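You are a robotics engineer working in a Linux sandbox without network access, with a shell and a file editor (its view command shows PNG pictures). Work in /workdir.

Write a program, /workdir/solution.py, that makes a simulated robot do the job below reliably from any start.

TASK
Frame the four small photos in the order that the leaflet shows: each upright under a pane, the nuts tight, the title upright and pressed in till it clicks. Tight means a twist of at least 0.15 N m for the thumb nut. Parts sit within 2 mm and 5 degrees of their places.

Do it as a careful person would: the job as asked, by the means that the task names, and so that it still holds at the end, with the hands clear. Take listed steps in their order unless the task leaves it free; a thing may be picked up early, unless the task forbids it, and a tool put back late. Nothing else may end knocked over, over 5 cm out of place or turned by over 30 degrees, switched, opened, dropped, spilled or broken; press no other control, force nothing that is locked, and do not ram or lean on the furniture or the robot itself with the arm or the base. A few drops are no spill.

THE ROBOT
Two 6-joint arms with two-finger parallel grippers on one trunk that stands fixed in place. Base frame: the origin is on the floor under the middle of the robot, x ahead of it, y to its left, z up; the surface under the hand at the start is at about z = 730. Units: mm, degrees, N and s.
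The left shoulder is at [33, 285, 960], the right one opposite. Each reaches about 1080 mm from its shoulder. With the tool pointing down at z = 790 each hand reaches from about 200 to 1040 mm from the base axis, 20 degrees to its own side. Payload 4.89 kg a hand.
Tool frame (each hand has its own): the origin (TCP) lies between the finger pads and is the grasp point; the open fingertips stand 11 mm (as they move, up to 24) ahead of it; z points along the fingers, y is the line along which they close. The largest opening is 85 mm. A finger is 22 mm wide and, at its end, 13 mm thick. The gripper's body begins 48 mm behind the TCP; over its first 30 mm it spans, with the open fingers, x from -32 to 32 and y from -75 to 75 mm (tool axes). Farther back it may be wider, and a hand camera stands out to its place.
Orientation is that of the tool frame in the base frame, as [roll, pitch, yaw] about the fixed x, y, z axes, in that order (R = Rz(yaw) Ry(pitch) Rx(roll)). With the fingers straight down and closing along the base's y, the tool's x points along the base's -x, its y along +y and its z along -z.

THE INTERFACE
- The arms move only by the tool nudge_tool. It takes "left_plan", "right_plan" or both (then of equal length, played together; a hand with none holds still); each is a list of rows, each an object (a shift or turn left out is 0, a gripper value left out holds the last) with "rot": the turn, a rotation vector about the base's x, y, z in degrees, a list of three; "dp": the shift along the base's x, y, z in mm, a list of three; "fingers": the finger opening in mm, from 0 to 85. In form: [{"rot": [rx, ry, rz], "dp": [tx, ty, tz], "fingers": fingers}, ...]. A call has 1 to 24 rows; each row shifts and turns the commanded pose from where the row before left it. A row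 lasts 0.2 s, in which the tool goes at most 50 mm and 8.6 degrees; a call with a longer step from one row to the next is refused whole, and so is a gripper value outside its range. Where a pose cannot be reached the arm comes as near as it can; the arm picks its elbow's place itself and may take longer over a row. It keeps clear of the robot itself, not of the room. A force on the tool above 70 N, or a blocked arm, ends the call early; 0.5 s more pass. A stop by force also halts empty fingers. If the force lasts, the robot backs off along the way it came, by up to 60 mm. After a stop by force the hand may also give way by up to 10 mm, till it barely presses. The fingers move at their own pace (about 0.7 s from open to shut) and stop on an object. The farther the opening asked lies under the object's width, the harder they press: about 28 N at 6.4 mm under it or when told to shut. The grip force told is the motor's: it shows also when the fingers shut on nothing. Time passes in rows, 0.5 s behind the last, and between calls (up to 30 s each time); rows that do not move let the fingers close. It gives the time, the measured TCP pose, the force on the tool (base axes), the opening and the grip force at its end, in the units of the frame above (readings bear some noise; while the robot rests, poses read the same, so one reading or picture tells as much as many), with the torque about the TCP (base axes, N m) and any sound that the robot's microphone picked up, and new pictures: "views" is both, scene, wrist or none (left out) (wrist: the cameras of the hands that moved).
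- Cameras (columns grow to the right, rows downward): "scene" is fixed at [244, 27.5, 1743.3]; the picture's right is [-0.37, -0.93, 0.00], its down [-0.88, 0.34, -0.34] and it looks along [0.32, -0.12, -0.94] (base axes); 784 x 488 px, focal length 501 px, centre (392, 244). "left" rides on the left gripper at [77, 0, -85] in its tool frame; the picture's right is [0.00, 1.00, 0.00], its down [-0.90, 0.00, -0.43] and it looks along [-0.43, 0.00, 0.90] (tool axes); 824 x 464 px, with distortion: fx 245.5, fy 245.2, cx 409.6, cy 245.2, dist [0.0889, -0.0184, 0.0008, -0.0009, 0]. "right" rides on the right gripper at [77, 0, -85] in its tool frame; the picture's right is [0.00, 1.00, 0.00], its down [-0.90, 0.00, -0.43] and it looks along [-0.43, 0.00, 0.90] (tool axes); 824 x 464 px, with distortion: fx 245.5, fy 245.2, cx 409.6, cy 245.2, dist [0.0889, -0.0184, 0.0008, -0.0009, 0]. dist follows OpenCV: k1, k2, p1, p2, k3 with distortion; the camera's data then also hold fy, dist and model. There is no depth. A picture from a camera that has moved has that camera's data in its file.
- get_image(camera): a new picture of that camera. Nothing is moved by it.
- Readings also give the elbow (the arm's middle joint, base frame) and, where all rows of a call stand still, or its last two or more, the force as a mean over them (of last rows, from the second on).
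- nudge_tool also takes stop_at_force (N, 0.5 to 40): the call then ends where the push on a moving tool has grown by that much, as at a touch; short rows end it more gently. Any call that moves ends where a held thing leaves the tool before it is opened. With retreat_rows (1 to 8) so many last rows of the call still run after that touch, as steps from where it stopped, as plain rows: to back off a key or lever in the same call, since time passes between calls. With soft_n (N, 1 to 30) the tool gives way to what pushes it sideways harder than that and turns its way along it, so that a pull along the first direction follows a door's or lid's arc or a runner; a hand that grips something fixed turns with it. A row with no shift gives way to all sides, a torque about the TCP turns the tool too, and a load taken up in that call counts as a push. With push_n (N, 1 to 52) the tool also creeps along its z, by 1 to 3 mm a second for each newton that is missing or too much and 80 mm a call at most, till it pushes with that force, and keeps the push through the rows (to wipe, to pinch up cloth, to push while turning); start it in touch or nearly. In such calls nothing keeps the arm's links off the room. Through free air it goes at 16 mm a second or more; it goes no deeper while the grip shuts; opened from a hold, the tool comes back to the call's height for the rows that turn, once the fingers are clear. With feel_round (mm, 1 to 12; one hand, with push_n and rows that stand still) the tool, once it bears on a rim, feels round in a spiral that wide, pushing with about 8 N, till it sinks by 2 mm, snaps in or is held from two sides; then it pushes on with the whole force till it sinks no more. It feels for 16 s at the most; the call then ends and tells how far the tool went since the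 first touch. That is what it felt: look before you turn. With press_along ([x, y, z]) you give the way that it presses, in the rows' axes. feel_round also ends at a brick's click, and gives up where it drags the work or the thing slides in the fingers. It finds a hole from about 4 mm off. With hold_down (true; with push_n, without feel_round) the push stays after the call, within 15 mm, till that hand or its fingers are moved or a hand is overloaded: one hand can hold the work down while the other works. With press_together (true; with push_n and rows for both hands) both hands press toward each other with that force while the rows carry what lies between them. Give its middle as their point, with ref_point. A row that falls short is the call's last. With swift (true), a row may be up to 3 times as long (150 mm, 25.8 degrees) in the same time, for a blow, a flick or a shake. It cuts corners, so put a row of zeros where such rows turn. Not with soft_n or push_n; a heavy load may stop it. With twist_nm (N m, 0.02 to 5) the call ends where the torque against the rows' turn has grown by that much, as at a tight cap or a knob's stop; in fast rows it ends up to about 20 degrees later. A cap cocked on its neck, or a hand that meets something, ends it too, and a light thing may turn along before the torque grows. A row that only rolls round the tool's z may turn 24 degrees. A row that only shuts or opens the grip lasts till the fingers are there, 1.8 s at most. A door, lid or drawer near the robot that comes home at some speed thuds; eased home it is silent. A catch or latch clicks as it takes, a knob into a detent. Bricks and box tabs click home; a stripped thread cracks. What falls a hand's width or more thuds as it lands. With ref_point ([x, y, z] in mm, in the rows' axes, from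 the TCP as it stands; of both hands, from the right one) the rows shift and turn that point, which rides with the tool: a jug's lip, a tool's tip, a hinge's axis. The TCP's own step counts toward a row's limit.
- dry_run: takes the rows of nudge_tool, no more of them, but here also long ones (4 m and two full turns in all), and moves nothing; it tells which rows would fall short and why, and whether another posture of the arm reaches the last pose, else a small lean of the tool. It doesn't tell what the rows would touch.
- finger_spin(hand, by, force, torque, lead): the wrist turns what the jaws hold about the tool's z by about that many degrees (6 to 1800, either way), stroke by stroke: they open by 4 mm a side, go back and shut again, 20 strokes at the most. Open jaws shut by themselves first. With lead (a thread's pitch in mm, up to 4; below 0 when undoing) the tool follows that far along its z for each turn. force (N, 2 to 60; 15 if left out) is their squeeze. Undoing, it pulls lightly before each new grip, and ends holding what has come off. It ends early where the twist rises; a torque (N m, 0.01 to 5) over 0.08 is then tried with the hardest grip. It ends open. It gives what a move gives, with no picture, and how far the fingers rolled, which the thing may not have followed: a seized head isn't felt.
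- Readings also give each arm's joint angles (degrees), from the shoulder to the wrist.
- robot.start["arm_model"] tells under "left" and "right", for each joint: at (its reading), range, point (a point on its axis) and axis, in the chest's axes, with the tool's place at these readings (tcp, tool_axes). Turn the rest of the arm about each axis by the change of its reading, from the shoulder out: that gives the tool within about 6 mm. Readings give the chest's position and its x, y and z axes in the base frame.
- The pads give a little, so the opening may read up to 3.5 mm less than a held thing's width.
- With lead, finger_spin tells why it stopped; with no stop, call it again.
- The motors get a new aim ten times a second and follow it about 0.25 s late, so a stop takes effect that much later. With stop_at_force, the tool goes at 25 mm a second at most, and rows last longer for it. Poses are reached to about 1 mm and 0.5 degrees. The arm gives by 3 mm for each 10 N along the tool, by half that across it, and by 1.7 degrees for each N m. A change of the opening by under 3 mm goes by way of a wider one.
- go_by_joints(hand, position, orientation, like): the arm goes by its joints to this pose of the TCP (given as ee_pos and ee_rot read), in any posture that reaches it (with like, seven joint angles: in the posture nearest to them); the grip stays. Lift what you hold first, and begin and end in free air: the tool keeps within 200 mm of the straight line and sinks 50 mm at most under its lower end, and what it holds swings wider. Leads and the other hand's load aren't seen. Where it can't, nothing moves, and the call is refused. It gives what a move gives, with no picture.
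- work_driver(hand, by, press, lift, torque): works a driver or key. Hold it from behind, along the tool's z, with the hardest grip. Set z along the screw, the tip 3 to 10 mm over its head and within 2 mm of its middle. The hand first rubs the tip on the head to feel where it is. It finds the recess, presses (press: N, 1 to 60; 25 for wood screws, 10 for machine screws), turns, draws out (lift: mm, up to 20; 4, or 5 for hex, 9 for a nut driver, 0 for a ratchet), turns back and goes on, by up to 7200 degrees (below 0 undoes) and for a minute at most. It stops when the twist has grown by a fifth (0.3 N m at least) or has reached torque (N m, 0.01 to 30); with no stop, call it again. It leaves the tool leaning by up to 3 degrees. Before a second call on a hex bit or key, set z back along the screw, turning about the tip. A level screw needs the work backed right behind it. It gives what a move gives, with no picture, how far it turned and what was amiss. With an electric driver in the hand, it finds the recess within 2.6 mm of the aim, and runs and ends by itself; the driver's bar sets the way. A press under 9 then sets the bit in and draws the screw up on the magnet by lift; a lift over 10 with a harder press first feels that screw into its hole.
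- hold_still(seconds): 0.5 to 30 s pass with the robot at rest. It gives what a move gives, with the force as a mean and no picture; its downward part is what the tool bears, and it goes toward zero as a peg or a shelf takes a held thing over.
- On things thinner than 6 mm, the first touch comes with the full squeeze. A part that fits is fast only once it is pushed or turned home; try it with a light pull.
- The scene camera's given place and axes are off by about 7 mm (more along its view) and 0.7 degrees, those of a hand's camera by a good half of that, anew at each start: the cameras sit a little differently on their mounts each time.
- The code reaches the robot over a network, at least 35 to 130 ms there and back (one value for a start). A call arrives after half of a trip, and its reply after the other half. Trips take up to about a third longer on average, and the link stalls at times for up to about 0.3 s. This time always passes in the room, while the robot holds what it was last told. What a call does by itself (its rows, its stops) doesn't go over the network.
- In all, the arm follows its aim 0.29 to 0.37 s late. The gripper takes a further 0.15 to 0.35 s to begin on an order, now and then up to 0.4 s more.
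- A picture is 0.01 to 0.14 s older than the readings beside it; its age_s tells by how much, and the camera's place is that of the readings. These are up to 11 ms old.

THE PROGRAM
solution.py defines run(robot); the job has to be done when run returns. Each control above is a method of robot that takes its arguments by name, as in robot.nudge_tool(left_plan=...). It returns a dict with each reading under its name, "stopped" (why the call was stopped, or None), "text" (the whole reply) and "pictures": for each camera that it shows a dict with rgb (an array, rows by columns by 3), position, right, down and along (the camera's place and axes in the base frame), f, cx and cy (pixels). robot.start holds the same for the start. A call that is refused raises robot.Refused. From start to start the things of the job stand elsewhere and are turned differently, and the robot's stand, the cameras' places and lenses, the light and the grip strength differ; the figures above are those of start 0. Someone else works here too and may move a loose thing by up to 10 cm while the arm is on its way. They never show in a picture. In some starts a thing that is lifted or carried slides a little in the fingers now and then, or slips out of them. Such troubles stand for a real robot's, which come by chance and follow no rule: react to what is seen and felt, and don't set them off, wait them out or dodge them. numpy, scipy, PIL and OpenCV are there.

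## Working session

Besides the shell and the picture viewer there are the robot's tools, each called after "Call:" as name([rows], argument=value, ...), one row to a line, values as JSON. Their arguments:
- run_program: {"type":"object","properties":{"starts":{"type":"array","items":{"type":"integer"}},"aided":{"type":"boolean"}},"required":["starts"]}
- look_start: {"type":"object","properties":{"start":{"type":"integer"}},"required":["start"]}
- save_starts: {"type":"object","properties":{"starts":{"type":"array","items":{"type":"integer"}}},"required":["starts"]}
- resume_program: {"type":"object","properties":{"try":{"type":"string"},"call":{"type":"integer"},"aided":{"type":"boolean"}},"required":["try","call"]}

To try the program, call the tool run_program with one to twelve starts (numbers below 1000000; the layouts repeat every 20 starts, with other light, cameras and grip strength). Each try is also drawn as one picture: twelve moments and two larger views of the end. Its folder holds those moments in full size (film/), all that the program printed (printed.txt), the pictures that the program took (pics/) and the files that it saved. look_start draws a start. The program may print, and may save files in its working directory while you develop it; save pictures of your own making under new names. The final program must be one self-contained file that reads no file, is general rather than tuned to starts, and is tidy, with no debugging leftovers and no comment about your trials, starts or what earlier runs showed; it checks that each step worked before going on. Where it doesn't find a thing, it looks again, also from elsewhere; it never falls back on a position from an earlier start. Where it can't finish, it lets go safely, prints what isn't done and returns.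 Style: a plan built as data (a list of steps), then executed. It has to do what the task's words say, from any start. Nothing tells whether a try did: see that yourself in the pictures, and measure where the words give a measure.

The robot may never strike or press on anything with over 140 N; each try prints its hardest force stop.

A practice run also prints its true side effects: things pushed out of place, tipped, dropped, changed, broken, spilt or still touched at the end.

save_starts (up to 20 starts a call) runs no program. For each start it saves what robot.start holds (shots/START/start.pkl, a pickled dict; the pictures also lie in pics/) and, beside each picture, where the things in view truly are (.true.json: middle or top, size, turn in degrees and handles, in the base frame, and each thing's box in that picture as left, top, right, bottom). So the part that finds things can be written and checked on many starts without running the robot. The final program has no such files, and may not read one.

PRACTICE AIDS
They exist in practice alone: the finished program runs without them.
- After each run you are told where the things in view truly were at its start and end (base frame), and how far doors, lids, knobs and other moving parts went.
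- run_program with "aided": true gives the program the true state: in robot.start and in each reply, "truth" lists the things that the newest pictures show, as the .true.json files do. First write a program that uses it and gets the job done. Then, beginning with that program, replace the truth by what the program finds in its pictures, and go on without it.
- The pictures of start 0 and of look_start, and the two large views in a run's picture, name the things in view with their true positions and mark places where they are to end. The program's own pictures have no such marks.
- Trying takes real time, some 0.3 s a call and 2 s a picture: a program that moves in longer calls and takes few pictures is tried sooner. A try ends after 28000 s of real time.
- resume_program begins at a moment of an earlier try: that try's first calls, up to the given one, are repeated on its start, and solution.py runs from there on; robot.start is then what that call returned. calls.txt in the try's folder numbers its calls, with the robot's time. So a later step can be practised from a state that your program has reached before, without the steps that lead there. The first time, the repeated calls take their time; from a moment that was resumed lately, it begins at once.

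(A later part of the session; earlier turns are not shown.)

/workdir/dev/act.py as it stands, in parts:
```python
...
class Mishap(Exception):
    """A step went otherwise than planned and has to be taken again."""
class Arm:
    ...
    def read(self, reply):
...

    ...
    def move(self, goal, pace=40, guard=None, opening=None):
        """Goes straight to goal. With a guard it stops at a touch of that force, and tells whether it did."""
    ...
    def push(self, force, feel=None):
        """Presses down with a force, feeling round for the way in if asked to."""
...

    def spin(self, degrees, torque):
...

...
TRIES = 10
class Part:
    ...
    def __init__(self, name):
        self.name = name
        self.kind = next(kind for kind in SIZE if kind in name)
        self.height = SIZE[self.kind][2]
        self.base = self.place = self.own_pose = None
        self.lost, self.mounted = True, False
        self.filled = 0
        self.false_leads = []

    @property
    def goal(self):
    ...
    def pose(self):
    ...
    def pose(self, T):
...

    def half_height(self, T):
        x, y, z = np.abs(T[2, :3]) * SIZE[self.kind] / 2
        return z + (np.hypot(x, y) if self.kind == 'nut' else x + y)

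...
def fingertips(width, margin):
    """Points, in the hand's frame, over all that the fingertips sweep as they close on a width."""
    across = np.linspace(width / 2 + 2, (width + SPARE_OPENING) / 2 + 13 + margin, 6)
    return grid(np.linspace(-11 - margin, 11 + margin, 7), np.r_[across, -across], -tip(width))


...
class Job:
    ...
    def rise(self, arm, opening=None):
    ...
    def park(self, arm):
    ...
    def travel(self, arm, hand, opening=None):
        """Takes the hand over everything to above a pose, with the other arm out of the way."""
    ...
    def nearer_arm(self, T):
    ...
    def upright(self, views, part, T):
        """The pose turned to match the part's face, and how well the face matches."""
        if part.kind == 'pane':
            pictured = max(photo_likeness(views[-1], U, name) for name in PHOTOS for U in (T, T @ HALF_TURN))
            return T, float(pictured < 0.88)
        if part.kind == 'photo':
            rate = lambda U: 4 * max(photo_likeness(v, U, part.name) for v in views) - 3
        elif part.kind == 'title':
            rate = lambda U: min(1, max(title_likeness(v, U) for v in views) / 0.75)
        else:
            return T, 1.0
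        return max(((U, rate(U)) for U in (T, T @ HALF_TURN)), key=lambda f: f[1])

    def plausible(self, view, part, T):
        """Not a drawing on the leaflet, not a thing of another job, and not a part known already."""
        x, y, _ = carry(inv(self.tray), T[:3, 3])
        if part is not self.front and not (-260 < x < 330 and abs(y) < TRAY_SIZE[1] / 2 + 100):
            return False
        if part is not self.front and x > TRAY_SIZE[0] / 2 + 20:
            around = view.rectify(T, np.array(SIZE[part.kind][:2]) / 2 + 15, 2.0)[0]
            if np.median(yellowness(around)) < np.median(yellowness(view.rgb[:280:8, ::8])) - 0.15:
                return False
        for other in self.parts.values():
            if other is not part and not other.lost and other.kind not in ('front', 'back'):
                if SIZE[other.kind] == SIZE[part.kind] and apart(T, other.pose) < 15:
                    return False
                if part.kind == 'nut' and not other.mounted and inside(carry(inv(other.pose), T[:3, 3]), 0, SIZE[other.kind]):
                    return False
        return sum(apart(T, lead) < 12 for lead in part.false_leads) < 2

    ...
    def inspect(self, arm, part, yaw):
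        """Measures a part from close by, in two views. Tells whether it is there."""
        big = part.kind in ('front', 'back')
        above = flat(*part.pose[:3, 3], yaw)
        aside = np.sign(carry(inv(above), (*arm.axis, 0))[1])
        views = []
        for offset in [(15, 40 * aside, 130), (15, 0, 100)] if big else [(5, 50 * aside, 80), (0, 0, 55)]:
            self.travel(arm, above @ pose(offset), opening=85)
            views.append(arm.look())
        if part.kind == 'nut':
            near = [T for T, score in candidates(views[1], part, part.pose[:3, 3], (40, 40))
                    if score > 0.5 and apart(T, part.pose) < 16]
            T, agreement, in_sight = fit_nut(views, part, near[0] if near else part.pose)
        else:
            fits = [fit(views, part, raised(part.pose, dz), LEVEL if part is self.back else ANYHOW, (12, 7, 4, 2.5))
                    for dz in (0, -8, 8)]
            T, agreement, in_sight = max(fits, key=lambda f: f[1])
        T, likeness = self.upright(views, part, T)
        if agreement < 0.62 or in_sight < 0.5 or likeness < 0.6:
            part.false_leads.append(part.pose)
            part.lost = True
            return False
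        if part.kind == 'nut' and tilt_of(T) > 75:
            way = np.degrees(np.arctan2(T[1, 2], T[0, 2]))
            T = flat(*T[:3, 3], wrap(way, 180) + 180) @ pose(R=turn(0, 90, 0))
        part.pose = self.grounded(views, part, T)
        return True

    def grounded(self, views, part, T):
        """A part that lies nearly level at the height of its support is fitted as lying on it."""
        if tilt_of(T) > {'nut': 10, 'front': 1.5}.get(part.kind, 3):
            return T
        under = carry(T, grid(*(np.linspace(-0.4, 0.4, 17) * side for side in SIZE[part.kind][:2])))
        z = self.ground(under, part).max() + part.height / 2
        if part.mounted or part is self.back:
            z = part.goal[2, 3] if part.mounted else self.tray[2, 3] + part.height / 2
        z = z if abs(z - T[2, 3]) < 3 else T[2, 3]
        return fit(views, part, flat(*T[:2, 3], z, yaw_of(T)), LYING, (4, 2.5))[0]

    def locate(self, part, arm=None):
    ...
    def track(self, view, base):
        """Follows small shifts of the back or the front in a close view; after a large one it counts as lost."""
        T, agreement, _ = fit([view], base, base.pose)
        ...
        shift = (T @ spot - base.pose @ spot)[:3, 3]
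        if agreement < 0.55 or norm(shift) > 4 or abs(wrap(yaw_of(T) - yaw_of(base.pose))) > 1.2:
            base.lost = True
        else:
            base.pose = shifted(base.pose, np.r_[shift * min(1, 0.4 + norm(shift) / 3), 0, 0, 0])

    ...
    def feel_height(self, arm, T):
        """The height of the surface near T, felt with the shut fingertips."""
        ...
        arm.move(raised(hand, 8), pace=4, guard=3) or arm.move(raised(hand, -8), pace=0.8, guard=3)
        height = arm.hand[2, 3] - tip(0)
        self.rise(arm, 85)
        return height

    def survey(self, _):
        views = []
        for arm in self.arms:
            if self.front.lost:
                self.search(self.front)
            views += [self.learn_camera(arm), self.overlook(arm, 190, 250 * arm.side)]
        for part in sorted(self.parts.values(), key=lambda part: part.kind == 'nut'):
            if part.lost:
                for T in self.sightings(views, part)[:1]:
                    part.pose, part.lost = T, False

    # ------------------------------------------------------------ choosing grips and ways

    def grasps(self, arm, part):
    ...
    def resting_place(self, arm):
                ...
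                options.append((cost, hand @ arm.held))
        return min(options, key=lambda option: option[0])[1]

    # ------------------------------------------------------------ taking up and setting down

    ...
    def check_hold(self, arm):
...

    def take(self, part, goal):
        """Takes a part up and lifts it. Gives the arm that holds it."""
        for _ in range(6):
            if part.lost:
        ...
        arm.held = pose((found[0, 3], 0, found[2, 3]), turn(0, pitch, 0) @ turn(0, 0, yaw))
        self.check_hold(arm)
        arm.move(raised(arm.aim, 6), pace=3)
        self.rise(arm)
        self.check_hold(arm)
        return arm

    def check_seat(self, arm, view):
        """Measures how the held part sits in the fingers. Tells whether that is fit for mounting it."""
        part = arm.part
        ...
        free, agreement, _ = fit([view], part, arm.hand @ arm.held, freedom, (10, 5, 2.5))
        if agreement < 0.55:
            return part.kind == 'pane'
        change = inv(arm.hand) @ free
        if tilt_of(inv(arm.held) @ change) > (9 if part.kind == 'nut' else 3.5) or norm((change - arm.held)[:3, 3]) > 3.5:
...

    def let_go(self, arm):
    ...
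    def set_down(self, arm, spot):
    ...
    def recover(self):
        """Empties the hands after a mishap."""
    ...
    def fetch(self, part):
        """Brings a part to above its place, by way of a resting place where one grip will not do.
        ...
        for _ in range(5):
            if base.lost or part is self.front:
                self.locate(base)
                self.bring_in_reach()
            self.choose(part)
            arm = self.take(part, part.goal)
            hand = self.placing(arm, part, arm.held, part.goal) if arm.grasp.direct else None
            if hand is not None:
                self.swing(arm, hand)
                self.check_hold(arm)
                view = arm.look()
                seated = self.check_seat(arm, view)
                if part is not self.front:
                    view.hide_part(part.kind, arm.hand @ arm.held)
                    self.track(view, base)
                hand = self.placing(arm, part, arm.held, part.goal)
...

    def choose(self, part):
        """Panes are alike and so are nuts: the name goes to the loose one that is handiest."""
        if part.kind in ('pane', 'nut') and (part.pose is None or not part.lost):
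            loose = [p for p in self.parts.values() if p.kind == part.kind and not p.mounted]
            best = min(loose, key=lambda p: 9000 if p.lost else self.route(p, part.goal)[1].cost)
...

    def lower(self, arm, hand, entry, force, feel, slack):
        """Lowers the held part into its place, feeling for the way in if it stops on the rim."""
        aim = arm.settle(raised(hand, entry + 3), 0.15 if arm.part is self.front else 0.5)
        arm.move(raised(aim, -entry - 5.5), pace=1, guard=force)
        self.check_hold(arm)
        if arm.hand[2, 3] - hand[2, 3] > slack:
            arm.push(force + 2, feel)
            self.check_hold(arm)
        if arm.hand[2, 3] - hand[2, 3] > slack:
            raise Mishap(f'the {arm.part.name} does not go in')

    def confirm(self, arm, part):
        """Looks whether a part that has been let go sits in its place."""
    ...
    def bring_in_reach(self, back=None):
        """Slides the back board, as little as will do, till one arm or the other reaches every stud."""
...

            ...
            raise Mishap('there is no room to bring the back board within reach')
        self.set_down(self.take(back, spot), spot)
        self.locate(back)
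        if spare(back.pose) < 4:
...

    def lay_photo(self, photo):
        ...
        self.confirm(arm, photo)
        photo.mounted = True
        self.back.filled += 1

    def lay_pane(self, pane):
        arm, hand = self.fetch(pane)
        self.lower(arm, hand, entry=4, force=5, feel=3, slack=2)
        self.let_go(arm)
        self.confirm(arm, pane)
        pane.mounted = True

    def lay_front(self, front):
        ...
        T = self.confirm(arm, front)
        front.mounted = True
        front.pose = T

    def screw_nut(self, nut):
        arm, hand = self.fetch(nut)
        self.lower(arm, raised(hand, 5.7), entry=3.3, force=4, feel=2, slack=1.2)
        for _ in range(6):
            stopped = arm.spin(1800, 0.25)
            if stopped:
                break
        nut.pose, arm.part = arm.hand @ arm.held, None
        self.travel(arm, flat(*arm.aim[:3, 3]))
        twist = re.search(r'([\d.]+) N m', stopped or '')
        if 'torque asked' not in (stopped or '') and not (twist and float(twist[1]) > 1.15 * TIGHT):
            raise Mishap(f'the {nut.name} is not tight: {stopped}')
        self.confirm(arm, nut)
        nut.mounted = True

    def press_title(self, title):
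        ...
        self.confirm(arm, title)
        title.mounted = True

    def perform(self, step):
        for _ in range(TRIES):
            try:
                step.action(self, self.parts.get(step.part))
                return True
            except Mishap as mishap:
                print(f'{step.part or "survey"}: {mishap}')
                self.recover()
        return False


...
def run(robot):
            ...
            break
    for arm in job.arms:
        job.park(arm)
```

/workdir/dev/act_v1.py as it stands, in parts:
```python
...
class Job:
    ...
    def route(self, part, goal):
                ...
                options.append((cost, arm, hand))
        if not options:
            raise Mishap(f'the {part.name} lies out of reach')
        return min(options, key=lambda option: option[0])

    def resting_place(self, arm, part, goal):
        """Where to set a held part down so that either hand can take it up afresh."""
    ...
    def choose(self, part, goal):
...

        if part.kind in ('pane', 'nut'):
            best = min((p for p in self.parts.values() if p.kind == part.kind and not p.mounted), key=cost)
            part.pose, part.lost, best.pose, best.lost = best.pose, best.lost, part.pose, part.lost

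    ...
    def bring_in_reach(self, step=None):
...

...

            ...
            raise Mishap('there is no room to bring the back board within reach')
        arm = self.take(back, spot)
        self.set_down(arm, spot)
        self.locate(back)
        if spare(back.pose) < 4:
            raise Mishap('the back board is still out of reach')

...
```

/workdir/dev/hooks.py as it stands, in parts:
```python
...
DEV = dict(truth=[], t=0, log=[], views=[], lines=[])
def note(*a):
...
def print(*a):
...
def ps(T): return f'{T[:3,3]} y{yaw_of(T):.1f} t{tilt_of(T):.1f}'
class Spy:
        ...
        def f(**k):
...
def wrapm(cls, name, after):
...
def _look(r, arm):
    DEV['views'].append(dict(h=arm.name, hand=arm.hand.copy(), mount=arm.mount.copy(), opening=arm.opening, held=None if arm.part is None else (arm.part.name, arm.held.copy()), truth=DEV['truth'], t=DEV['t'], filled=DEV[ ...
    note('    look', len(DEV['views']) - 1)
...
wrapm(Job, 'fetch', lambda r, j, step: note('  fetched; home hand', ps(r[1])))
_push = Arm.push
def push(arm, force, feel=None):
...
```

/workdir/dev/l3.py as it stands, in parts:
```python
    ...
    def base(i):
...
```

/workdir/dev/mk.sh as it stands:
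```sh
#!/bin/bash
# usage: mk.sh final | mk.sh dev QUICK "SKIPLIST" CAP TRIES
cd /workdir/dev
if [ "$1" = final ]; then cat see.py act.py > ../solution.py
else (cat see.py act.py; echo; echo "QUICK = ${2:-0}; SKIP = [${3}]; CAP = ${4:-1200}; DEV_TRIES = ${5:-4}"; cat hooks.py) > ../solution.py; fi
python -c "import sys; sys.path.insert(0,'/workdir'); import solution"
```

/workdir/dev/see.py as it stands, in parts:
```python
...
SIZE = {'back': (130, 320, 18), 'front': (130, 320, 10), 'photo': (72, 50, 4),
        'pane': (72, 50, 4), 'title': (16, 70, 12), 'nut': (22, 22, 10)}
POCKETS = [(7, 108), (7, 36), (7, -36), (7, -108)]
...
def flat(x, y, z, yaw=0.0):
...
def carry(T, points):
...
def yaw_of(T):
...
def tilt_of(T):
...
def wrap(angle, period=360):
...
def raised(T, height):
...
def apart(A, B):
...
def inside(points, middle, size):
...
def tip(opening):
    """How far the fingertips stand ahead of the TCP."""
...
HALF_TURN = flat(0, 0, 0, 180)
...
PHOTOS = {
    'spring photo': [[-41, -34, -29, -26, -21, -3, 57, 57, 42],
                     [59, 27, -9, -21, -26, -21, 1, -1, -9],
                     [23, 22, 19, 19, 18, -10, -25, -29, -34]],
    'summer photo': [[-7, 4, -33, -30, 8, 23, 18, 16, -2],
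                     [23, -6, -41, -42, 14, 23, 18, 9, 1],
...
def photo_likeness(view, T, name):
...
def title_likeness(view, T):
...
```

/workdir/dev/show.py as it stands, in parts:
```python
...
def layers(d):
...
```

```bash
cd /workdir/dev; cp act.py act_v2.py; python - <<'EOF'
import re
s = open('act.py').read()
def rep(a, b, n=1):
    global s
    assert s.count(a) == n, (s.count(a), a)
    s = s.replace(a, b)

rep("""        self.filled = 0
        self.false_leads = []
""", """        self.layers = [0] * len(POCKETS)
        self.felt_at = None
        self.false_leads = []
""")
rep("""    def half_height(self, T):""", """    def mount(self):
        self.mounted, self.lost = True, False
        if self.kind in ('photo', 'pane'):
            self.base.layers[POCKETS.index(tuple(self.place[:2, 3]))] += 1

    def half_height(self, T):""")
rep("np.linspace(width / 2 + 2, (width", "np.linspace(width / 2 - 1, (width")

rep("""        if part.kind == 'pane':
            pictured = max(photo_likeness(views[-1], U, name) for name in PHOTOS for U in (T, T @ HALF_TURN))
            return T, float(pictured < 0.88)
        if part.kind == 'photo':
            rate = lambda U: 4 * max(photo_likeness(v, U, part.name) for v in views) - 3
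        elif part.kind == 'title':
            rate = lambda U: min(1, max(title_likeness(v, U) for v in views) / 0.75)
        else:
            return T, 1.0
        return max(((U, rate(U)) for U in (T, T @ HALF_TURN)), key=lambda f: f[1])
""", """        if part.kind == 'pane':
            felt = part.felt_at is not None and apart(T, part.felt_at) < 45
            return T, float(felt or not self.mimics_pane(views[-1], T))
        if part.kind == 'photo':
            rates = [(max(photo_likeness(v, U, part.name) for v in views) - 0.7) / 0.17 for U in (T, T @ HALF_TURN)]
        elif part.kind == 'title':
            rates = [max(title_likeness(v, U) for v in views) / 0.75 for U in (T, T @ HALF_TURN)]
        else:
            return T, 1.0
        return T if rates[0] >= rates[1] else T @ HALF_TURN, min(1, max(rates))

    def mimics_pane(self, view, T):
        \"\"\"Photos and the pockets of the back board have the outline of a pane.\"\"\"
        if not self.back.lost:
            local = inv(self.back.pose) @ T
            if abs(wrap(yaw_of(local), 180)) < 6 and any(inside(local[:3, 3], p, (60, 8)) for p in POCKETS):
                return True
        return max(photo_likeness(view, U, name) for name in PHOTOS for U in (T, T @ HALF_TURN)) > 0.8
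""")
rep("""            if other is not part and not other.lost and other.kind not in ('front', 'back'):
                if SIZE[other.kind] == SIZE[part.kind] and apart(T, other.pose) < 15:
                    return False
                if part.kind == 'nut' and not other.mounted and inside(carry(inv(other.pose), T[:3, 3]), 0, SIZE[other.kind]):
                    return False
""", """            if other is part or other.lost or other.kind in ('front', 'back'):
                continue
            if other.kind == part.kind == 'nut' and apart(T, other.pose) < 15:
                return False
            if part.pose is None or other.kind == part.kind == 'pane':
                if not other.mounted and inside(carry(inv(other.pose), T[:3, 3]), 0, SIZE[other.kind]):
                    return False
""")
rep("""        if agreement < 0.62 or in_sight < 0.5 or likeness < 0.6:""", """        if agreement < (0.62 if part.kind == 'pane' else 0.55) or in_sight < 0.5 or likeness < 0.6:""")
rep("""{'nut': 10, 'front': 1.5}.get(part.kind, 3)""", """{'nut': 10, 'front': 1.5}.get(part.kind, 4)""")
rep("""        if agreement < 0.55 or norm(shift) > 4 or abs(wrap(yaw_of(T) - yaw_of(base.pose))) > 1.2:
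            base.lost = True
        else:
""", """        if agreement < 0.4 or norm(shift) > 4 or abs(wrap(yaw_of(T) - yaw_of(base.pose))) > 1.5:
            base.lost = True
        elif agreement > 0.55:
""")
rep("""        height = arm.hand[2, 3] - tip(0)
        self.rise(arm, 85)
        return height
""", """        height = arm.hand[2, 3] - tip(0)
        self.rise(arm)
        return height

    def feel_for(self, pane):
        \"\"\"Feels in the pockets near a pane's last place, where it is hard to see. Tells whether it is home.\"\"\"
        floors = [self.back.pose @ pose((*pocket, 1 + 4 * count)) for pocket, count in zip(POCKETS, self.back.layers)]
        pane.felt_at = None
        for floor in sorted(floors, key=lambda floor: apart(floor, pane.pose)):
            if apart(floor, pane.pose) < 70:
                excess = self.feel_height(self.nearer_arm(floor), raised(floor, 4)) - floor[2, 3]
                if excess > 2:
                    pane.pose = pane.felt_at = raised(floor, excess - pane.height / 2)
                    pane.lost = True
                    return apart(floor, pane.goal) < 1 and excess < pane.height + 1.1
        return False
""")
rep("""        return min(options, key=lambda option: option[0])[1]

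    # ------------------------------------------------------------ taking up""", """        if not options:
            raise Mishap(f'there is no place for the {part.name}')
        return min(options, key=lambda option: option[0])[1]

    # ------------------------------------------------------------ taking up""")
rep("""    def take(self, part, goal):
        \"\"\"Takes a part up and lifts it. Gives the arm that holds it.\"\"\"
""", """    def take(self, part, goal):
        \"\"\"Closes the fingers on a part. Gives the arm that holds it.\"\"\"
""")
rep("""        self.check_hold(arm)
        arm.move(raised(arm.aim, 6), pace=3)
        self.rise(arm)
        self.check_hold(arm)
        return arm
""", """        self.check_hold(arm)
        return arm

    def lift(self, arm):
        arm.move(raised(arm.aim, 6), pace=3)
        self.rise(arm)
        self.check_hold(arm)
""")
rep("""        if agreement < 0.55:
            return part.kind == 'pane'
""", """        if agreement < 0.55:
            return True
""")
rep("""            if base.lost or part is self.front:
                self.locate(base)
                self.bring_in_reach()
            self.choose(part)
            arm = self.take(part, part.goal)
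""", """            if base.lost or part is self.front:
                self.locate(base)
                self.bring_in_reach()
            arm = self.take(part, part.goal)
            if part.kind == 'nut' and apart(part.pose, part.goal) < 4 and tilt_of(part.pose) < 15:
                return arm, None
            self.lift(arm)
""")
rep("""        Gives the arm and the hand pose in which the part would be home.\"\"\"""", """        Gives the arm and the hand pose in which the part would be home; a nut on its stud is only gripped.\"\"\"""")
rep("""        if part.kind in ('pane', 'nut') and (part.pose is None or not part.lost):
""", """        if part.kind in ('pane', 'nut'):
""")
rep("""        arm.move(raised(aim, -entry - 5.5), pace=1, guard=force)
        self.check_hold(arm)
        if arm.hand[2, 3] - hand[2, 3] > slack:
            arm.push(force + 2, feel)
            self.check_hold(arm)
        if arm.hand[2, 3] - hand[2, 3] > slack:
            raise Mishap(f'the {arm.part.name} does not go in')
""", """        touched = arm.move(raised(aim, -entry - 9), pace=1, guard=force)
        self.check_hold(arm)
        if arm.hand[2, 3] - hand[2, 3] > slack:
            arm.push(force + 2, feel)
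            self.check_hold(arm)
        if not touched or arm.hand[2, 3] - hand[2, 3] > slack:
            raise Mishap(f'the {arm.part.name} does not go in')
""")
rep("""        if part.kind == 'pane':
            return T
        if agreement < 0.55 or likeness""", """        if agreement < 0.5 or likeness""")
rep("""        self.set_down(self.take(back, spot), spot)
""", """        arm = self.take(back, spot)
        self.lift(arm)
        self.set_down(arm, spot)
""")
rep("""        photo.mounted = True
        self.back.filled += 1
""", """        photo.mount()
""")
rep("""        arm, hand = self.fetch(pane)
        self.lower(arm, hand, entry=4, force=5, feel=3, slack=2)
        self.let_go(arm)
        self.confirm(arm, pane)
        pane.mounted = True
""", """        if not (pane.lost and pane.pose is not None and self.feel_for(pane)):
            arm, hand = self.fetch(pane)
            self.lower(arm, hand, entry=4, force=5, feel=3, slack=1.5)
            self.let_go(arm)
            if not self.feel_for(pane):
                raise Mishap(f'the {pane.name} does not lie in its pocket')
        pane.mount()
""")
rep("""        front.mounted = True
        front.pose = T
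""", """        front.mount()
        front.pose = T
""")
rep("""        self.lower(arm, raised(hand, 5.7), entry=3.3, force=4, feel=2, slack=1.2)
        for _ in range(6):
            stopped = arm.spin(1800, 0.25)
            if stopped:
                break
        nut.pose, arm.part = arm.hand @ arm.held, None
        self.travel(arm, flat(*arm.aim[:3, 3]))
""", """        if hand is not None:
            self.lower(arm, raised(hand, 5.7), entry=3.3, force=4, feel=2, slack=1.2)
        nut.pose, arm.part, stopped = arm.hand @ arm.held, None, None
        for _ in range(6):
            if not stopped and (arm.hand @ arm.held)[2, 3] > nut.goal[2, 3] - 1.5:
                stopped = arm.spin(1800, 0.25)
        self.travel(arm, flat(*arm.aim[:3, 3]))
""")
rep("""        self.confirm(arm, nut)
        nut.mounted = True
""", """        if self.feel_height(arm, raised(nut.goal, 5)) > nut.goal[2, 3] + 6.2:
            raise Mishap(f'the {nut.name} is not down on the front')
        self.confirm(arm, nut)
        nut.mount()
""")
rep("""        title.mounted = True
""", """        title.mount()
""")
rep("""        for _ in range(TRIES):
            try:
                step.action(self, self.parts.get(step.part))
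                return True
            except Mishap as mishap:
                print(f'{step.part or "survey"}: {mishap}')
                self.recover()
        return False
""", """        \"\"\"Takes a step, and takes it again after a mishap. Tells whether it is done.\"\"\"
        part = self.parts.get(step.part)
        for attempt in range(TRIES):
            try:
                self.recover()
                if step.base and attempt:
                    self.locate(part.base)
                elif step.base:
                    self.choose(part)
                step.action(self, part)
                return True
            except Mishap as mishap:
                print(f'{step.part or "survey"}: {mishap}')
        return False

    def withdraw(self):
        for _ in range(3):
            try:
                self.recover()
                for arm in self.arms:
                    self.park(arm)
                return
            except Mishap as mishap:
                print(f'While withdrawing: {mishap}')
""")
rep("""    for arm in job.arms:
        job.park(arm)
""", """    job.withdraw()
""")
open('act.py', 'w').write(s)
h = open('hooks.py').read()
h = h.replace("filled=DEV['job'].back.filled", "layers=list(DEV['job'].back.layers)")
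h = h.replace("_push = Arm.push", "wrapm(Job, 'feel_height', lambda r, j, arm, T: note('  felt', r, 'at', ps(T)))\n_push = Arm.push")
open('hooks.py', 'w').write(h)
EOF
./mk.sh dev 0 "" 2600 5; grep -n "filled" *.py | grep -v _v[12] | head; ls /workdir/runs 2>/dev/null | tail -3; ls /workdir
```

```text
mont.py:12:    im=draw(v,kind,min(Ts,key=lambda T: apart(T,d['hand'])) if Ts else None,1,filled=layers(d))
show.py:33:    def __init__(s, kind, filled=0): s.kind = kind; s.layers = filled or [0]*4; s.name = kind
show.py:34:def draw(v, kind, T, S=2, reach=2.5, filled=0):
show.py:39:        p, uv, n, w, _ = find_edges(v, P(kind, filled), T, reach)
show.py:54:        ims.append(draw(v, kind, min(Ts, key=lambda T: apart(T, d['hand'])) if Ts else None, S, filled=layers(d)))
011_start3
011_start5
011_start7
dev
pics
runs
shots
solution.py
start0
```

```bash
cd /workdir/dev; python - <<'EOF'
s = open('act.py').read()
def rep(a, b, n=1):
    global s
    assert s.count(a) == n, (s.count(a), a)
    s = s.replace(a, b)
rep("""            if other.kind == part.kind == 'nut' and apart(T, other.pose) < 15:
                return False
            if part.pose is None or other.kind == part.kind == 'pane':
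                if not other.mounted and inside(carry(inv(other.pose), T[:3, 3]), 0, SIZE[other.kind]):
                    return False
""", """            covered = inside(carry(inv(other.pose), T[:3, 3]), 0, SIZE[other.kind])
            if covered and part.pose is None and not other.mounted:
                return False
            if other.kind == part.kind and apart(T, other.pose) < 15 and (part.kind == 'nut' or not other.mounted):
                return False
""")
rep("""        height = arm.hand[2, 3] - tip(0)
        self.rise(arm)
""", """        height = arm.hand[2, 3] - tip(0)
        self.rise(arm, 85)
""")
open('act.py', 'w').write(s)
EOF
./mk.sh dev 0 "" 2600 5
```

```text
(no output)
```

Call:
run_program(starts=[40,41,45,47,49,52], aided=true)

```text
start 40: the program ran to its end; ended at 1395 s after 402 calls; force stops 0; side effects: sf nut3 is still touched; picture: runs/012_start40/film.png
truly, at the start (base frame, mm): pocketed back board middle [707.0, -50.0, 757.0], turned -90.0 degrees; small poppy photo middle [625.0, 285.0, 751.0], turned -86.0 degrees; acrylic pane middle [515.0, -385.0, 751.0], turned -93.0 degrees; small beach photo middle [515.0, 190.0, 751.0], turned -89.0 degrees; acrylic pane middle [515.0, -290.0, 751.0], turned -91.0 degrees; small autumn photo middle [625.0, 190.0, 751.0], turned -92.0 degrees; acrylic pane middle [625.0, -385.0, 751.0], turned -89.0 degrees; small snow photo middle [515.0, 285.0, 751.0], turned -95.0 degrees; acrylic pane middle [625.0, -290.0, 751.0], turned -87.0 degrees; four-window front middle [530.0, -50.0, 754.0], turned -90.0 degrees; thumb nut middle [697.0, 156.0, 744.0], turned -71.0 degrees; thumb nut middle [637.0, 359.0, 739.0], turned -11.0 degrees; thumb nut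 middle [799.0, 173.0, 744.0], turned 41.0 degrees; thumb nut middle [699.0, 251.0, 744.0], turned 45.0 degrees; title plate middle [725.0, -264.0, 745.0], turned -122.0 degrees; seasons frame parts board middle [625.0, -50.0, 739.0], turned -90.0 degrees
truly, at the end (base frame, mm): pocketed back board middle [709.0, -48.0, 757.0], turned -90.0 degrees; small poppy photo middle [716.0, 60.0, 751.0], turned -89.0 degrees; acrylic pane middle [716.0, 60.0, 755.0], turned -90.0 degrees; small beach photo middle [716.0, -12.0, 751.0], turned -90.0 degrees; acrylic pane middle [717.0, -156.0, 755.0], turned -90.0 degrees; small autumn photo middle [717.0, -84.0, 751.0], turned -90.0 degrees; acrylic pane middle [716.0, -12.0, 755.0], turned -90.0 degrees; small snow photo middle [717.0, -156.0, 751.0], turned -90.0 degrees; acrylic pane middle [717.0, -84.0, 755.0], turned -90.0 degrees; four-window front middle [710.0, -49.0, 762.0], turned -90.0 degrees; thumb nut middle [761.0, 100.0, 772.0], turned -92.0 degrees; thumb nut middle [658.0, -197.0, 772.0], turned -125.0 degrees; thumb nut middle [655.0, 99.0, 772.0], turned 15.0 degrees; thumb nut middle [764.0, -196.0, 772.0], turned 28.0 degrees; title plate middle [725.0, -264.0, 745.0], turned -122.0 degrees; seasons frame leaflet middle [946.0, -104.0, 863.0], turned -81.0 degrees
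1379 nut 4: the nut 4 is not tight: the grip shut on nothing
1395 Traceback (most recent call last):
  File "solution.py", line 1386, in run
    _run(Spy(robot))
    ~~~~^^^^^^^^^^^^
  File "solution.py", line 1293, in run
    if not job.perform(step):
           ~~~~~~~~~~~^^^^^^
  File "solution.py", line 1372, in perform
    r = _perform(j, step)
  File "solution.py", line 1261, in perform
    step.action(self, part)
    ~~~~~~~~~~~^^^^^^^^^^^^
  File "solution.py", line 1220, in screw_nut
    arm, hand = self.fetch(nut)
                ~~~~~~~~~~^^^^^
  File "solution.py", line 1338, in g
    r = f(*a, **k); after(r, *a, **k); return r
                    ~~~~~^^^^^^^^^^^^
  File "solution.py", line 1362, in <lambda>
    wrapm(Job, 'fetch', lambda r, j, step: note('  fetched; home hand', ps(r[1])))
                                                                        ~~^^^^^^
  File "solution.py", line 1311, in ps
    def ps(T): return f'{T[:3,3]} y{yaw_of(T):.1f} t{tilt_of(T):.1f}'
                         ~^^^^^^
TypeError: 'NoneType' object is not subscriptable

1395 end; feels ['spring photo', 'summer photo', 'winter photo', 'pane 1', 'pane 2', 'pane 4'] cpu 92 pics 72

start 41: the program ran to its end; ended at 1216 s after 377 calls; force stops 0; side effects: sf nut0 is still touched; picture: runs/012_start41/film.png
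truly, at the start (base frame, mm): pocketed back board middle [704.0, 42.0, 757.0], turned -91.0 degrees; small poppy photo middle [626.0, 378.0, 751.0], turned -87.0 degrees; acrylic pane middle [508.0, -290.0, 751.0], turned -94.0 degrees; small beach photo middle [515.0, 284.0, 751.0], turned -90.0 degrees; acrylic pane middle [509.0, -195.0, 751.0], turned -92.0 degrees; small autumn photo middle [625.0, 283.0, 751.0], turned -93.0 degrees; acrylic pane middle [618.0, -292.0, 751.0], turned -90.0 degrees; small snow photo middle [516.0, 379.0, 751.0], turned -96.0 degrees; acrylic pane middle [619.0, -197.0, 751.0], turned -88.0 degrees; four-window front middle [527.0, 44.0, 754.0], turned -91.0 degrees; thumb nut middle [806.0, 323.0, 740.0], turned 47.0 degrees; thumb nut middle [722.0, 316.0, 744.0], turned -30.0 degrees; thumb nut middle [770.0, 422.0, 744.0], turned -154.0 degrees; thumb nut middle [788.0, 243.0, 744.0], turned 167.0 degrees; title plate middle [795.0, -269.0, 745.0], turned -50.0 degrees; seasons frame parts board middle [622.0, 43.0, 739.0], turned -91.0 degrees
truly, at the end (base frame, mm): pocketed back board middle [704.0, 45.0, 757.0], turned -92.0 degrees; small poppy photo middle [716.0, 152.0, 751.0], turned -92.0 degrees; acrylic pane middle [713.0, 80.0, 755.0], turned -92.0 degrees; small beach photo middle [713.0, 80.0, 751.0], turned -92.0 degrees; acrylic pane middle [707.0, -63.0, 755.0], turned -92.0 degrees; small autumn photo middle [710.0, 9.0, 751.0], turned -92.0 degrees; acrylic pane middle [710.0, 9.0, 755.0], turned -92.0 degrees; small snow photo middle [707.0, -63.0, 751.0], turned -92.0 degrees; acrylic pane middle [716.0, 152.0, 755.0], turned -92.0 degrees; four-window front middle [705.0, 45.0, 762.0], turned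 -92.0 degrees; thumb nut middle [657.0, 195.0, 772.0], turned -6.0 degrees; thumb nut middle [645.0, -101.0, 772.0], turned -53.0 degrees; thumb nut middle [770.0, 422.0, 744.0], turned -154.0 degrees; thumb nut middle [763.0, 190.0, 772.0], turned 143.0 degrees; title plate middle [800.0, -268.0, 743.0], turned -56.0 degrees; seasons frame parts board middle [622.0, 43.0, 739.0], turned -91.0 degrees
1194 nut 3: the nut 3 is not seen in its place
1216 Traceback (most recent call last):
  File "solution.py", line 1386, in run
    _run(Spy(robot))
    ~~~~^^^^^^^^^^^^
  File "solution.py", line 1293, in run
    if not job.perform(step):
           ~~~~~~~~~~~^^^^^^
  File "solution.py", line 1372, in perform
    r = _perform(j, step)
  File "solution.py", line 1261, in perform
    step.action(self, part)
    ~~~~~~~~~~~^^^^^^^^^^^^
  File "solution.py", line 1220, in screw_nut
    arm, hand = self.fetch(nut)
                ~~~~~~~~~~^^^^^
  File "solution.py", line 1338, in g
    r = f(*a, **k); after(r, *a, **k); return r
                    ~~~~~^^^^^^^^^^^^
  File "solution.py", line 1362, in <lambda>
    wrapm(Job, 'fetch', lambda r, j, step: note('  fetched; home hand', ps(r[1])))
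                                                                        ~~^^^^^^
  File "solution.py", line 1311, in ps
    def ps(T): return f'{T[:3,3]} y{yaw_of(T):.1f} t{tilt_of(T):.1f}'
                         ~^^^^^^
TypeError: 'NoneType' object is not subscriptable

1216 end; feels ['summer photo', 'fall photo', 'winter photo', 'pane 1', 'pane 2', 'pane 3', 'pane 4', 'nut 2', 'nut 3'] cpu 89 pics 68

start 45: the program ran to its end; ended at 1843 s after 507 calls; force stops 0; side effects: sf nut1 is still touched; picture: runs/012_start45/film.png
truly, at the start (base frame, mm): pocketed back board middle [893.0, -94.0, 757.0], turned 90.0 degrees; small poppy photo middle [775.0, 335.0, 751.0], turned -86.0 degrees; acrylic pane middle [665.0, -335.0, 751.0], turned -93.0 degrees; small beach photo middle [665.0, 240.0, 751.0], turned -89.0 degrees; acrylic pane middle [665.0, -240.0, 751.0], turned -91.0 degrees; small autumn photo middle [775.0, 240.0, 751.0], turned -92.0 degrees; acrylic pane middle [775.0, -335.0, 751.0], turned -89.0 degrees; small snow photo middle [665.0, 335.0, 751.0], turned -95.0 degrees; acrylic pane middle [775.0, -240.0, 751.0], turned -87.0 degrees; four-window front middle [680.0, 0.0, 754.0], turned -90.0 degrees; thumb nut middle [875.0, 410.0, 739.0], turned -7.0 degrees; thumb nut middle [846.0, 97.0, 744.0], turned 138.0 degrees; thumb nut middle [921.0, 408.0, 740.0], turned -3.0 degrees; thumb nut middle [975.0, 250.0, 735.0], turned 162.0 degrees; title plate middle [913.0, -359.0, 745.0], turned 153.0 degrees; seasons frame parts board middle [775.0, 0.0, 739.0], turned -90.0 degrees
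truly, at the end (base frame, mm): pocketed back board middle [866.0, -84.0, 757.0], turned 97.0 degrees; small poppy photo middle [873.0, -192.0, 751.0], turned 97.0 degrees; acrylic pane middle [873.0, -192.0, 755.0], turned -83.0 degrees; small beach photo middle [864.0, -121.0, 751.0], turned 97.0 degrees; acrylic pane middle [845.0, 22.0, 755.0], turned -83.0 degrees; small autumn photo middle [854.0, -49.0, 751.0], turned 97.0 degrees; acrylic pane middle [854.0, -49.0, 755.0], turned -83.0 degrees; small snow photo middle [845.0, 22.0, 751.0], turned 97.0 degrees; acrylic pane middle [864.0, -121.0, 755.0], turned -83.0 degrees; four-window front middle [866.0, -84.0, 762.0], turned 98.0 degrees; thumb nut middle [832.0, -238.0, 772.0], turned 95.0 degrees; thumb nut middle [794.0, 56.0, 772.0], turned 173.0 degrees; thumb nut middle [899.0, 69.0, 772.0], turned -122.0 degrees; thumb nut middle [937.0, -224.0, 772.0], turned 136.0 degrees; title plate middle [913.0, -359.0, 745.0], turned 153.0 degrees; seasons frame parts board middle [775.0, 0.0, 739.0], turned -90.0 degrees
1816 nut 4: the nut 4 is not seen in its place
1843 Traceback (most recent call last):
  File "solution.py", line 1386, in run
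    _run(Spy(robot))
    ~~~~^^^^^^^^^^^^
  File "solution.py", line 1293, in run
    if not job.perform(step):
           ~~~~~~~~~~~^^^^^^
  File "solution.py", line 1372, in perform
    r = _perform(j, step)
  File "solution.py", line 1261, in perform
    step.action(self, part)
    ~~~~~~~~~~~^^^^^^^^^^^^
  File "solution.py", line 1220, in screw_nut
    arm, hand = self.fetch(nut)
                ~~~~~~~~~~^^^^^
  File "solution.py", line 1338, in g
    r = f(*a, **k); after(r, *a, **k); return r
                    ~~~~~^^^^^^^^^^^^
  File "solution.py", line 1362, in <lambda>
    wrapm(Job, 'fetch', lambda r, j, step: note('  fetched; home hand', ps(r[1])))
                                                                        ~~^^^^^^
  File "solution.py", line 1311, in ps
    def ps(T): return f'{T[:3,3]} y{yaw_of(T):.1f} t{tilt_of(T):.1f}'
                         ~^^^^^^
TypeError: 'NoneType' object is not subscriptable

1843 end; feels ['summer photo', 'winter photo', 'pane 1', 'pane 4', 'nut 4'] cpu 97 pics 84

start 47: the program ran to its end; ended at 1553 s after 490 calls; force stops 0; side effects: none; picture: runs/012_start47/film.png
truly, at the start (base frame, mm): pocketed back board middle [794.0, 136.0, 757.0], turned 92.0 degrees; small poppy photo middle [675.0, 435.0, 751.0], turned -86.0 degrees; acrylic pane middle [565.0, -235.0, 751.0], turned -93.0 degrees; small beach photo middle [565.0, 340.0, 751.0], turned -89.0 degrees; acrylic pane middle [565.0, -140.0, 751.0], turned -91.0 degrees; small autumn photo middle [675.0, 340.0, 751.0], turned -92.0 degrees; acrylic pane middle [675.0, -235.0, 751.0], turned -89.0 degrees; small snow photo middle [565.0, 435.0, 751.0], turned -95.0 degrees; acrylic pane middle [675.0, -140.0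, 751.0], turned -87.0 degrees; four-window front middle [580.0, 100.0, 754.0], turned -90.0 degrees; thumb nut middle [835.0, 386.0, 744.0], turned -45.0 degrees; thumb nut middle [744.0, 343.0, 744.0], turned -73.0 degrees; thumb nut middle [802.0, 325.0, 744.0], turned 177.0 degrees; thumb nut middle [850.0, 509.0, 739.0], turned 6.0 degrees; title plate middle [816.0, -125.0, 745.0], turned -48.0 degrees; seasons frame parts board middle [675.0, 100.0, 739.0], turned -90.0 degrees
truly, at the end (base frame, mm): pocketed back board middle [797.0, 132.0, 757.0], turned 92.0 degrees; small poppy photo middle [793.0, 24.0, 751.0], turned 92.0 degrees; acrylic pane middle [793.0, 24.0, 755.0], turned -88.0 degrees; small beach photo middle [791.0, 96.0, 751.0], turned 92.0 degrees; acrylic pane middle [789.0, 168.0, 755.0], turned -88.0 degrees; small autumn photo middle [789.0, 168.0, 751.0], turned 92.0 degrees; acrylic pane middle [787.0, 240.0, 755.0], turned -88.0 degrees; small snow photo middle [787.0, 240.0, 751.0], turned 92.0 degrees; acrylic pane middle [791.0, 96.0, 755.0], turned -88.0 degrees; four-window front middle [797.0, 131.0, 762.0], turned 92.0 degrees; thumb nut middle [854.0, -15.0, 772.0], turned -61.0 degrees; thumb nut middle [846.0, 281.0, 772.0], turned -84.0 degrees; thumb nut middle [748.0, -17.0, 772.0], turned -137.0 degrees; thumb nut middle [740.0, 278.0, 772.0], turned 75.0 degrees; title plate middle [843.0, 133.0, 768.0], turned 92.0 degrees; ball bead middle [770.0, -565.0, 744.0], turned -90.0 degrees
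1553 end; feels ['spring photo', 'pane 1', 'pane 3', 'title'] cpu 98 pics 87

start 49: the program ran to its end; ended at 394 s after 226 calls; force stops 0; side effects: none; picture: runs/012_start49/film.png
truly, at the start (base frame, mm): pocketed back board middle [789.0, -102.0, 757.0], turned -90.0 degrees; small poppy photo middle [709.0, 233.0, 751.0], turned -86.0 degrees; acrylic pane middle [594.0, -436.0, 751.0], turned -93.0 degrees; small beach photo middle [598.0, 139.0, 751.0], turned -89.0 degrees; acrylic pane middle [595.0, -341.0, 751.0], turned -91.0 degrees; small autumn photo middle [708.0, 138.0, 751.0], turned -92.0 degrees; acrylic pane middle [704.0, -437.0, 751.0], turned -89.0 degrees; small snow photo middle [599.0, 234.0, 751.0], turned -95.0 degrees; acrylic pane middle [705.0, -342.0, 751.0], turned -87.0 degrees; four-window front middle [612.0, -101.0, 754.0], turned -90.0 degrees; thumb nut middle [795.0, 128.0, 744.0], turned -180.0 degrees; thumb nut middle [751.0, 287.0, 744.0], turned 177.0 degrees; thumb nut middle [788.0, 184.0, 744.0], turned 21.0 degrees; thumb nut middle [877.0, 240.0, 744.0], turned -17.0 degrees; title plate middle [883.0, -432.0, 744.0], turned 165.0 degrees; seasons frame parts board middle [707.0, -102.0, 739.0], turned -90.0 degrees
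truly, at the end (base frame, mm): pocketed back board middle [790.0, -103.0, 757.0], turned -90.0 degrees; small poppy photo middle [798.0, 5.0, 751.0], turned -90.0 degrees; acrylic pane middle [796.0, -86.0, 758.0], turned -93.0 degrees; small beach photo middle [797.0, -67.0, 751.0], turned -90.0 degrees; acrylic pane middle [595.0, -341.0, 751.0], turned -91.0 degrees; small autumn photo middle [796.0, -139.0, 751.0], turned -90.0 degrees; acrylic pane middle [704.0, -437.0, 751.0], turned -89.0 degrees; small snow photo middle [796.0, -211.0, 751.0], turned -90.0 degrees; acrylic pane middle [798.0, 5.0, 755.0], turned -90.0 degrees; four-window front middle [612.0, -101.0, 754.0], turned -90.0 degrees; thumb nut middle [795.0, 128.0, 744.0], turned -180.0 degrees; thumb nut middle [751.0, 287.0, 744.0], turned 177.0 degrees; thumb nut middle [788.0, 184.0, 744.0], turned 21.0 degrees; thumb nut middle [877.0, 240.0, 744.0], turned -17.0 degrees; title plate middle [883.0, -432.0, 744.0], turned 165.0 degrees
193 fall photo: the fall photo is not in the fingers
335 pane 2: stopped in row 12 (right hand): the held thing left the tool
359 pane 2: there is no way to grip the pane 2
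368 pane 2: there is no way to grip the pane 2
377 pane 2: there is no way to grip the pane 2
386 pane 2: there is no way to grip the pane 2
386 Not done: pane 2, pane 3, pane 4, front, nut 1, nut 2, nut 3, nut 4, title
394 end; feels ['fall photo', 'winter photo'] cpu 88 pics 60

start 52: the program ran to its end; ended at 291 s after 156 calls; force stops 0; side effects: none; picture: runs/012_start52/film.png
truly, at the start (base frame, mm): pocketed back board middle [705.0, -15.0, 757.0], turned -90.0 degrees; small poppy photo middle [622.0, 320.0, 751.0], turned -86.0 degrees; acrylic pane middle [514.0, -350.0, 751.0], turned -93.0 degrees; small beach photo middle [512.0, 225.0, 751.0], turned -89.0 degrees; acrylic pane middle [514.0, -255.0, 751.0], turned -91.0 degrees; small autumn photo middle [622.0, 225.0, 751.0], turned -92.0 degrees; acrylic pane middle [624.0, -350.0, 751.0], turned -89.0 degrees; small snow photo middle [512.0, 320.0, 751.0], turned -95.0 degrees; acrylic pane middle [624.0, -255.0, 751.0], turned -87.0 degrees; four-window front middle [528.0, -15.0, 754.0], turned -90.0 degrees; thumb nut middle [754.0, 341.0, 744.0], turned 65.0 degrees; thumb nut middle [805.0, -69.0, 740.0], turned -173.0 degrees; thumb nut middle [606.0, 392.0, 740.0], turned -170.0 degrees; thumb nut middle [436.0, 332.0, 741.0], turned 86.0 degrees; title plate middle [785.0, -298.0, 745.0], turned -61.0 degrees; round foot middle [720.0, -495.0, 739.0], turned -90.0 degrees
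truly, at the end (base frame, mm): pocketed back board middle [706.0, -19.0, 757.0], turned -90.0 degrees; small poppy photo middle [712.0, 89.0, 751.0], turned -90.0 degrees; acrylic pane middle [514.0, -350.0, 751.0], turned -93.0 degrees; small beach photo middle [713.0, 17.0, 751.0], turned -90.0 degrees; acrylic pane middle [514.0, -255.0, 751.0], turned -91.0 degrees; small autumn photo middle [713.0, -55.0, 751.0], turned -90.0 degrees; acrylic pane middle [624.0, -350.0, 751.0], turned -89.0 degrees; small snow photo middle [713.0, -127.0, 751.0], turned -90.0 degrees; acrylic pane middle [624.0, -255.0, 751.0], turned -87.0 degrees; four-window front middle [528.0, -15.0, 754.0], turned -90.0 degrees; thumb nut middle [754.0, 341.0, 744.0], turned 65.0 degrees; thumb nut middle [805.0, -69.0, 740.0], turned -172.0 degrees; thumb nut middle [606.0, 392.0, 740.0], turned -170.0 degrees; thumb nut middle [436.0, 332.0, 741.0], turned 86.0 degrees; title plate middle [785.0, -298.0, 745.0], turned -61.0 degrees; round foot middle [720.0, -495.0, 739.0], turned -90.0 degrees
233 winter photo: the winter photo is not seen in its place
255 winter photo: there is no way to grip the winter photo
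265 winter photo: there is no way to grip the winter photo
274 winter photo: there is no way to grip the winter photo
284 winter photo: there is no way to grip the winter photo
284 Not done: winter photo, pane 1, pane 2, pane 3, pane 4, front, nut 1, nut 2, nut 3, nut 4, title
290 end; feels ['winter photo'] cpu 83 pics 48
```

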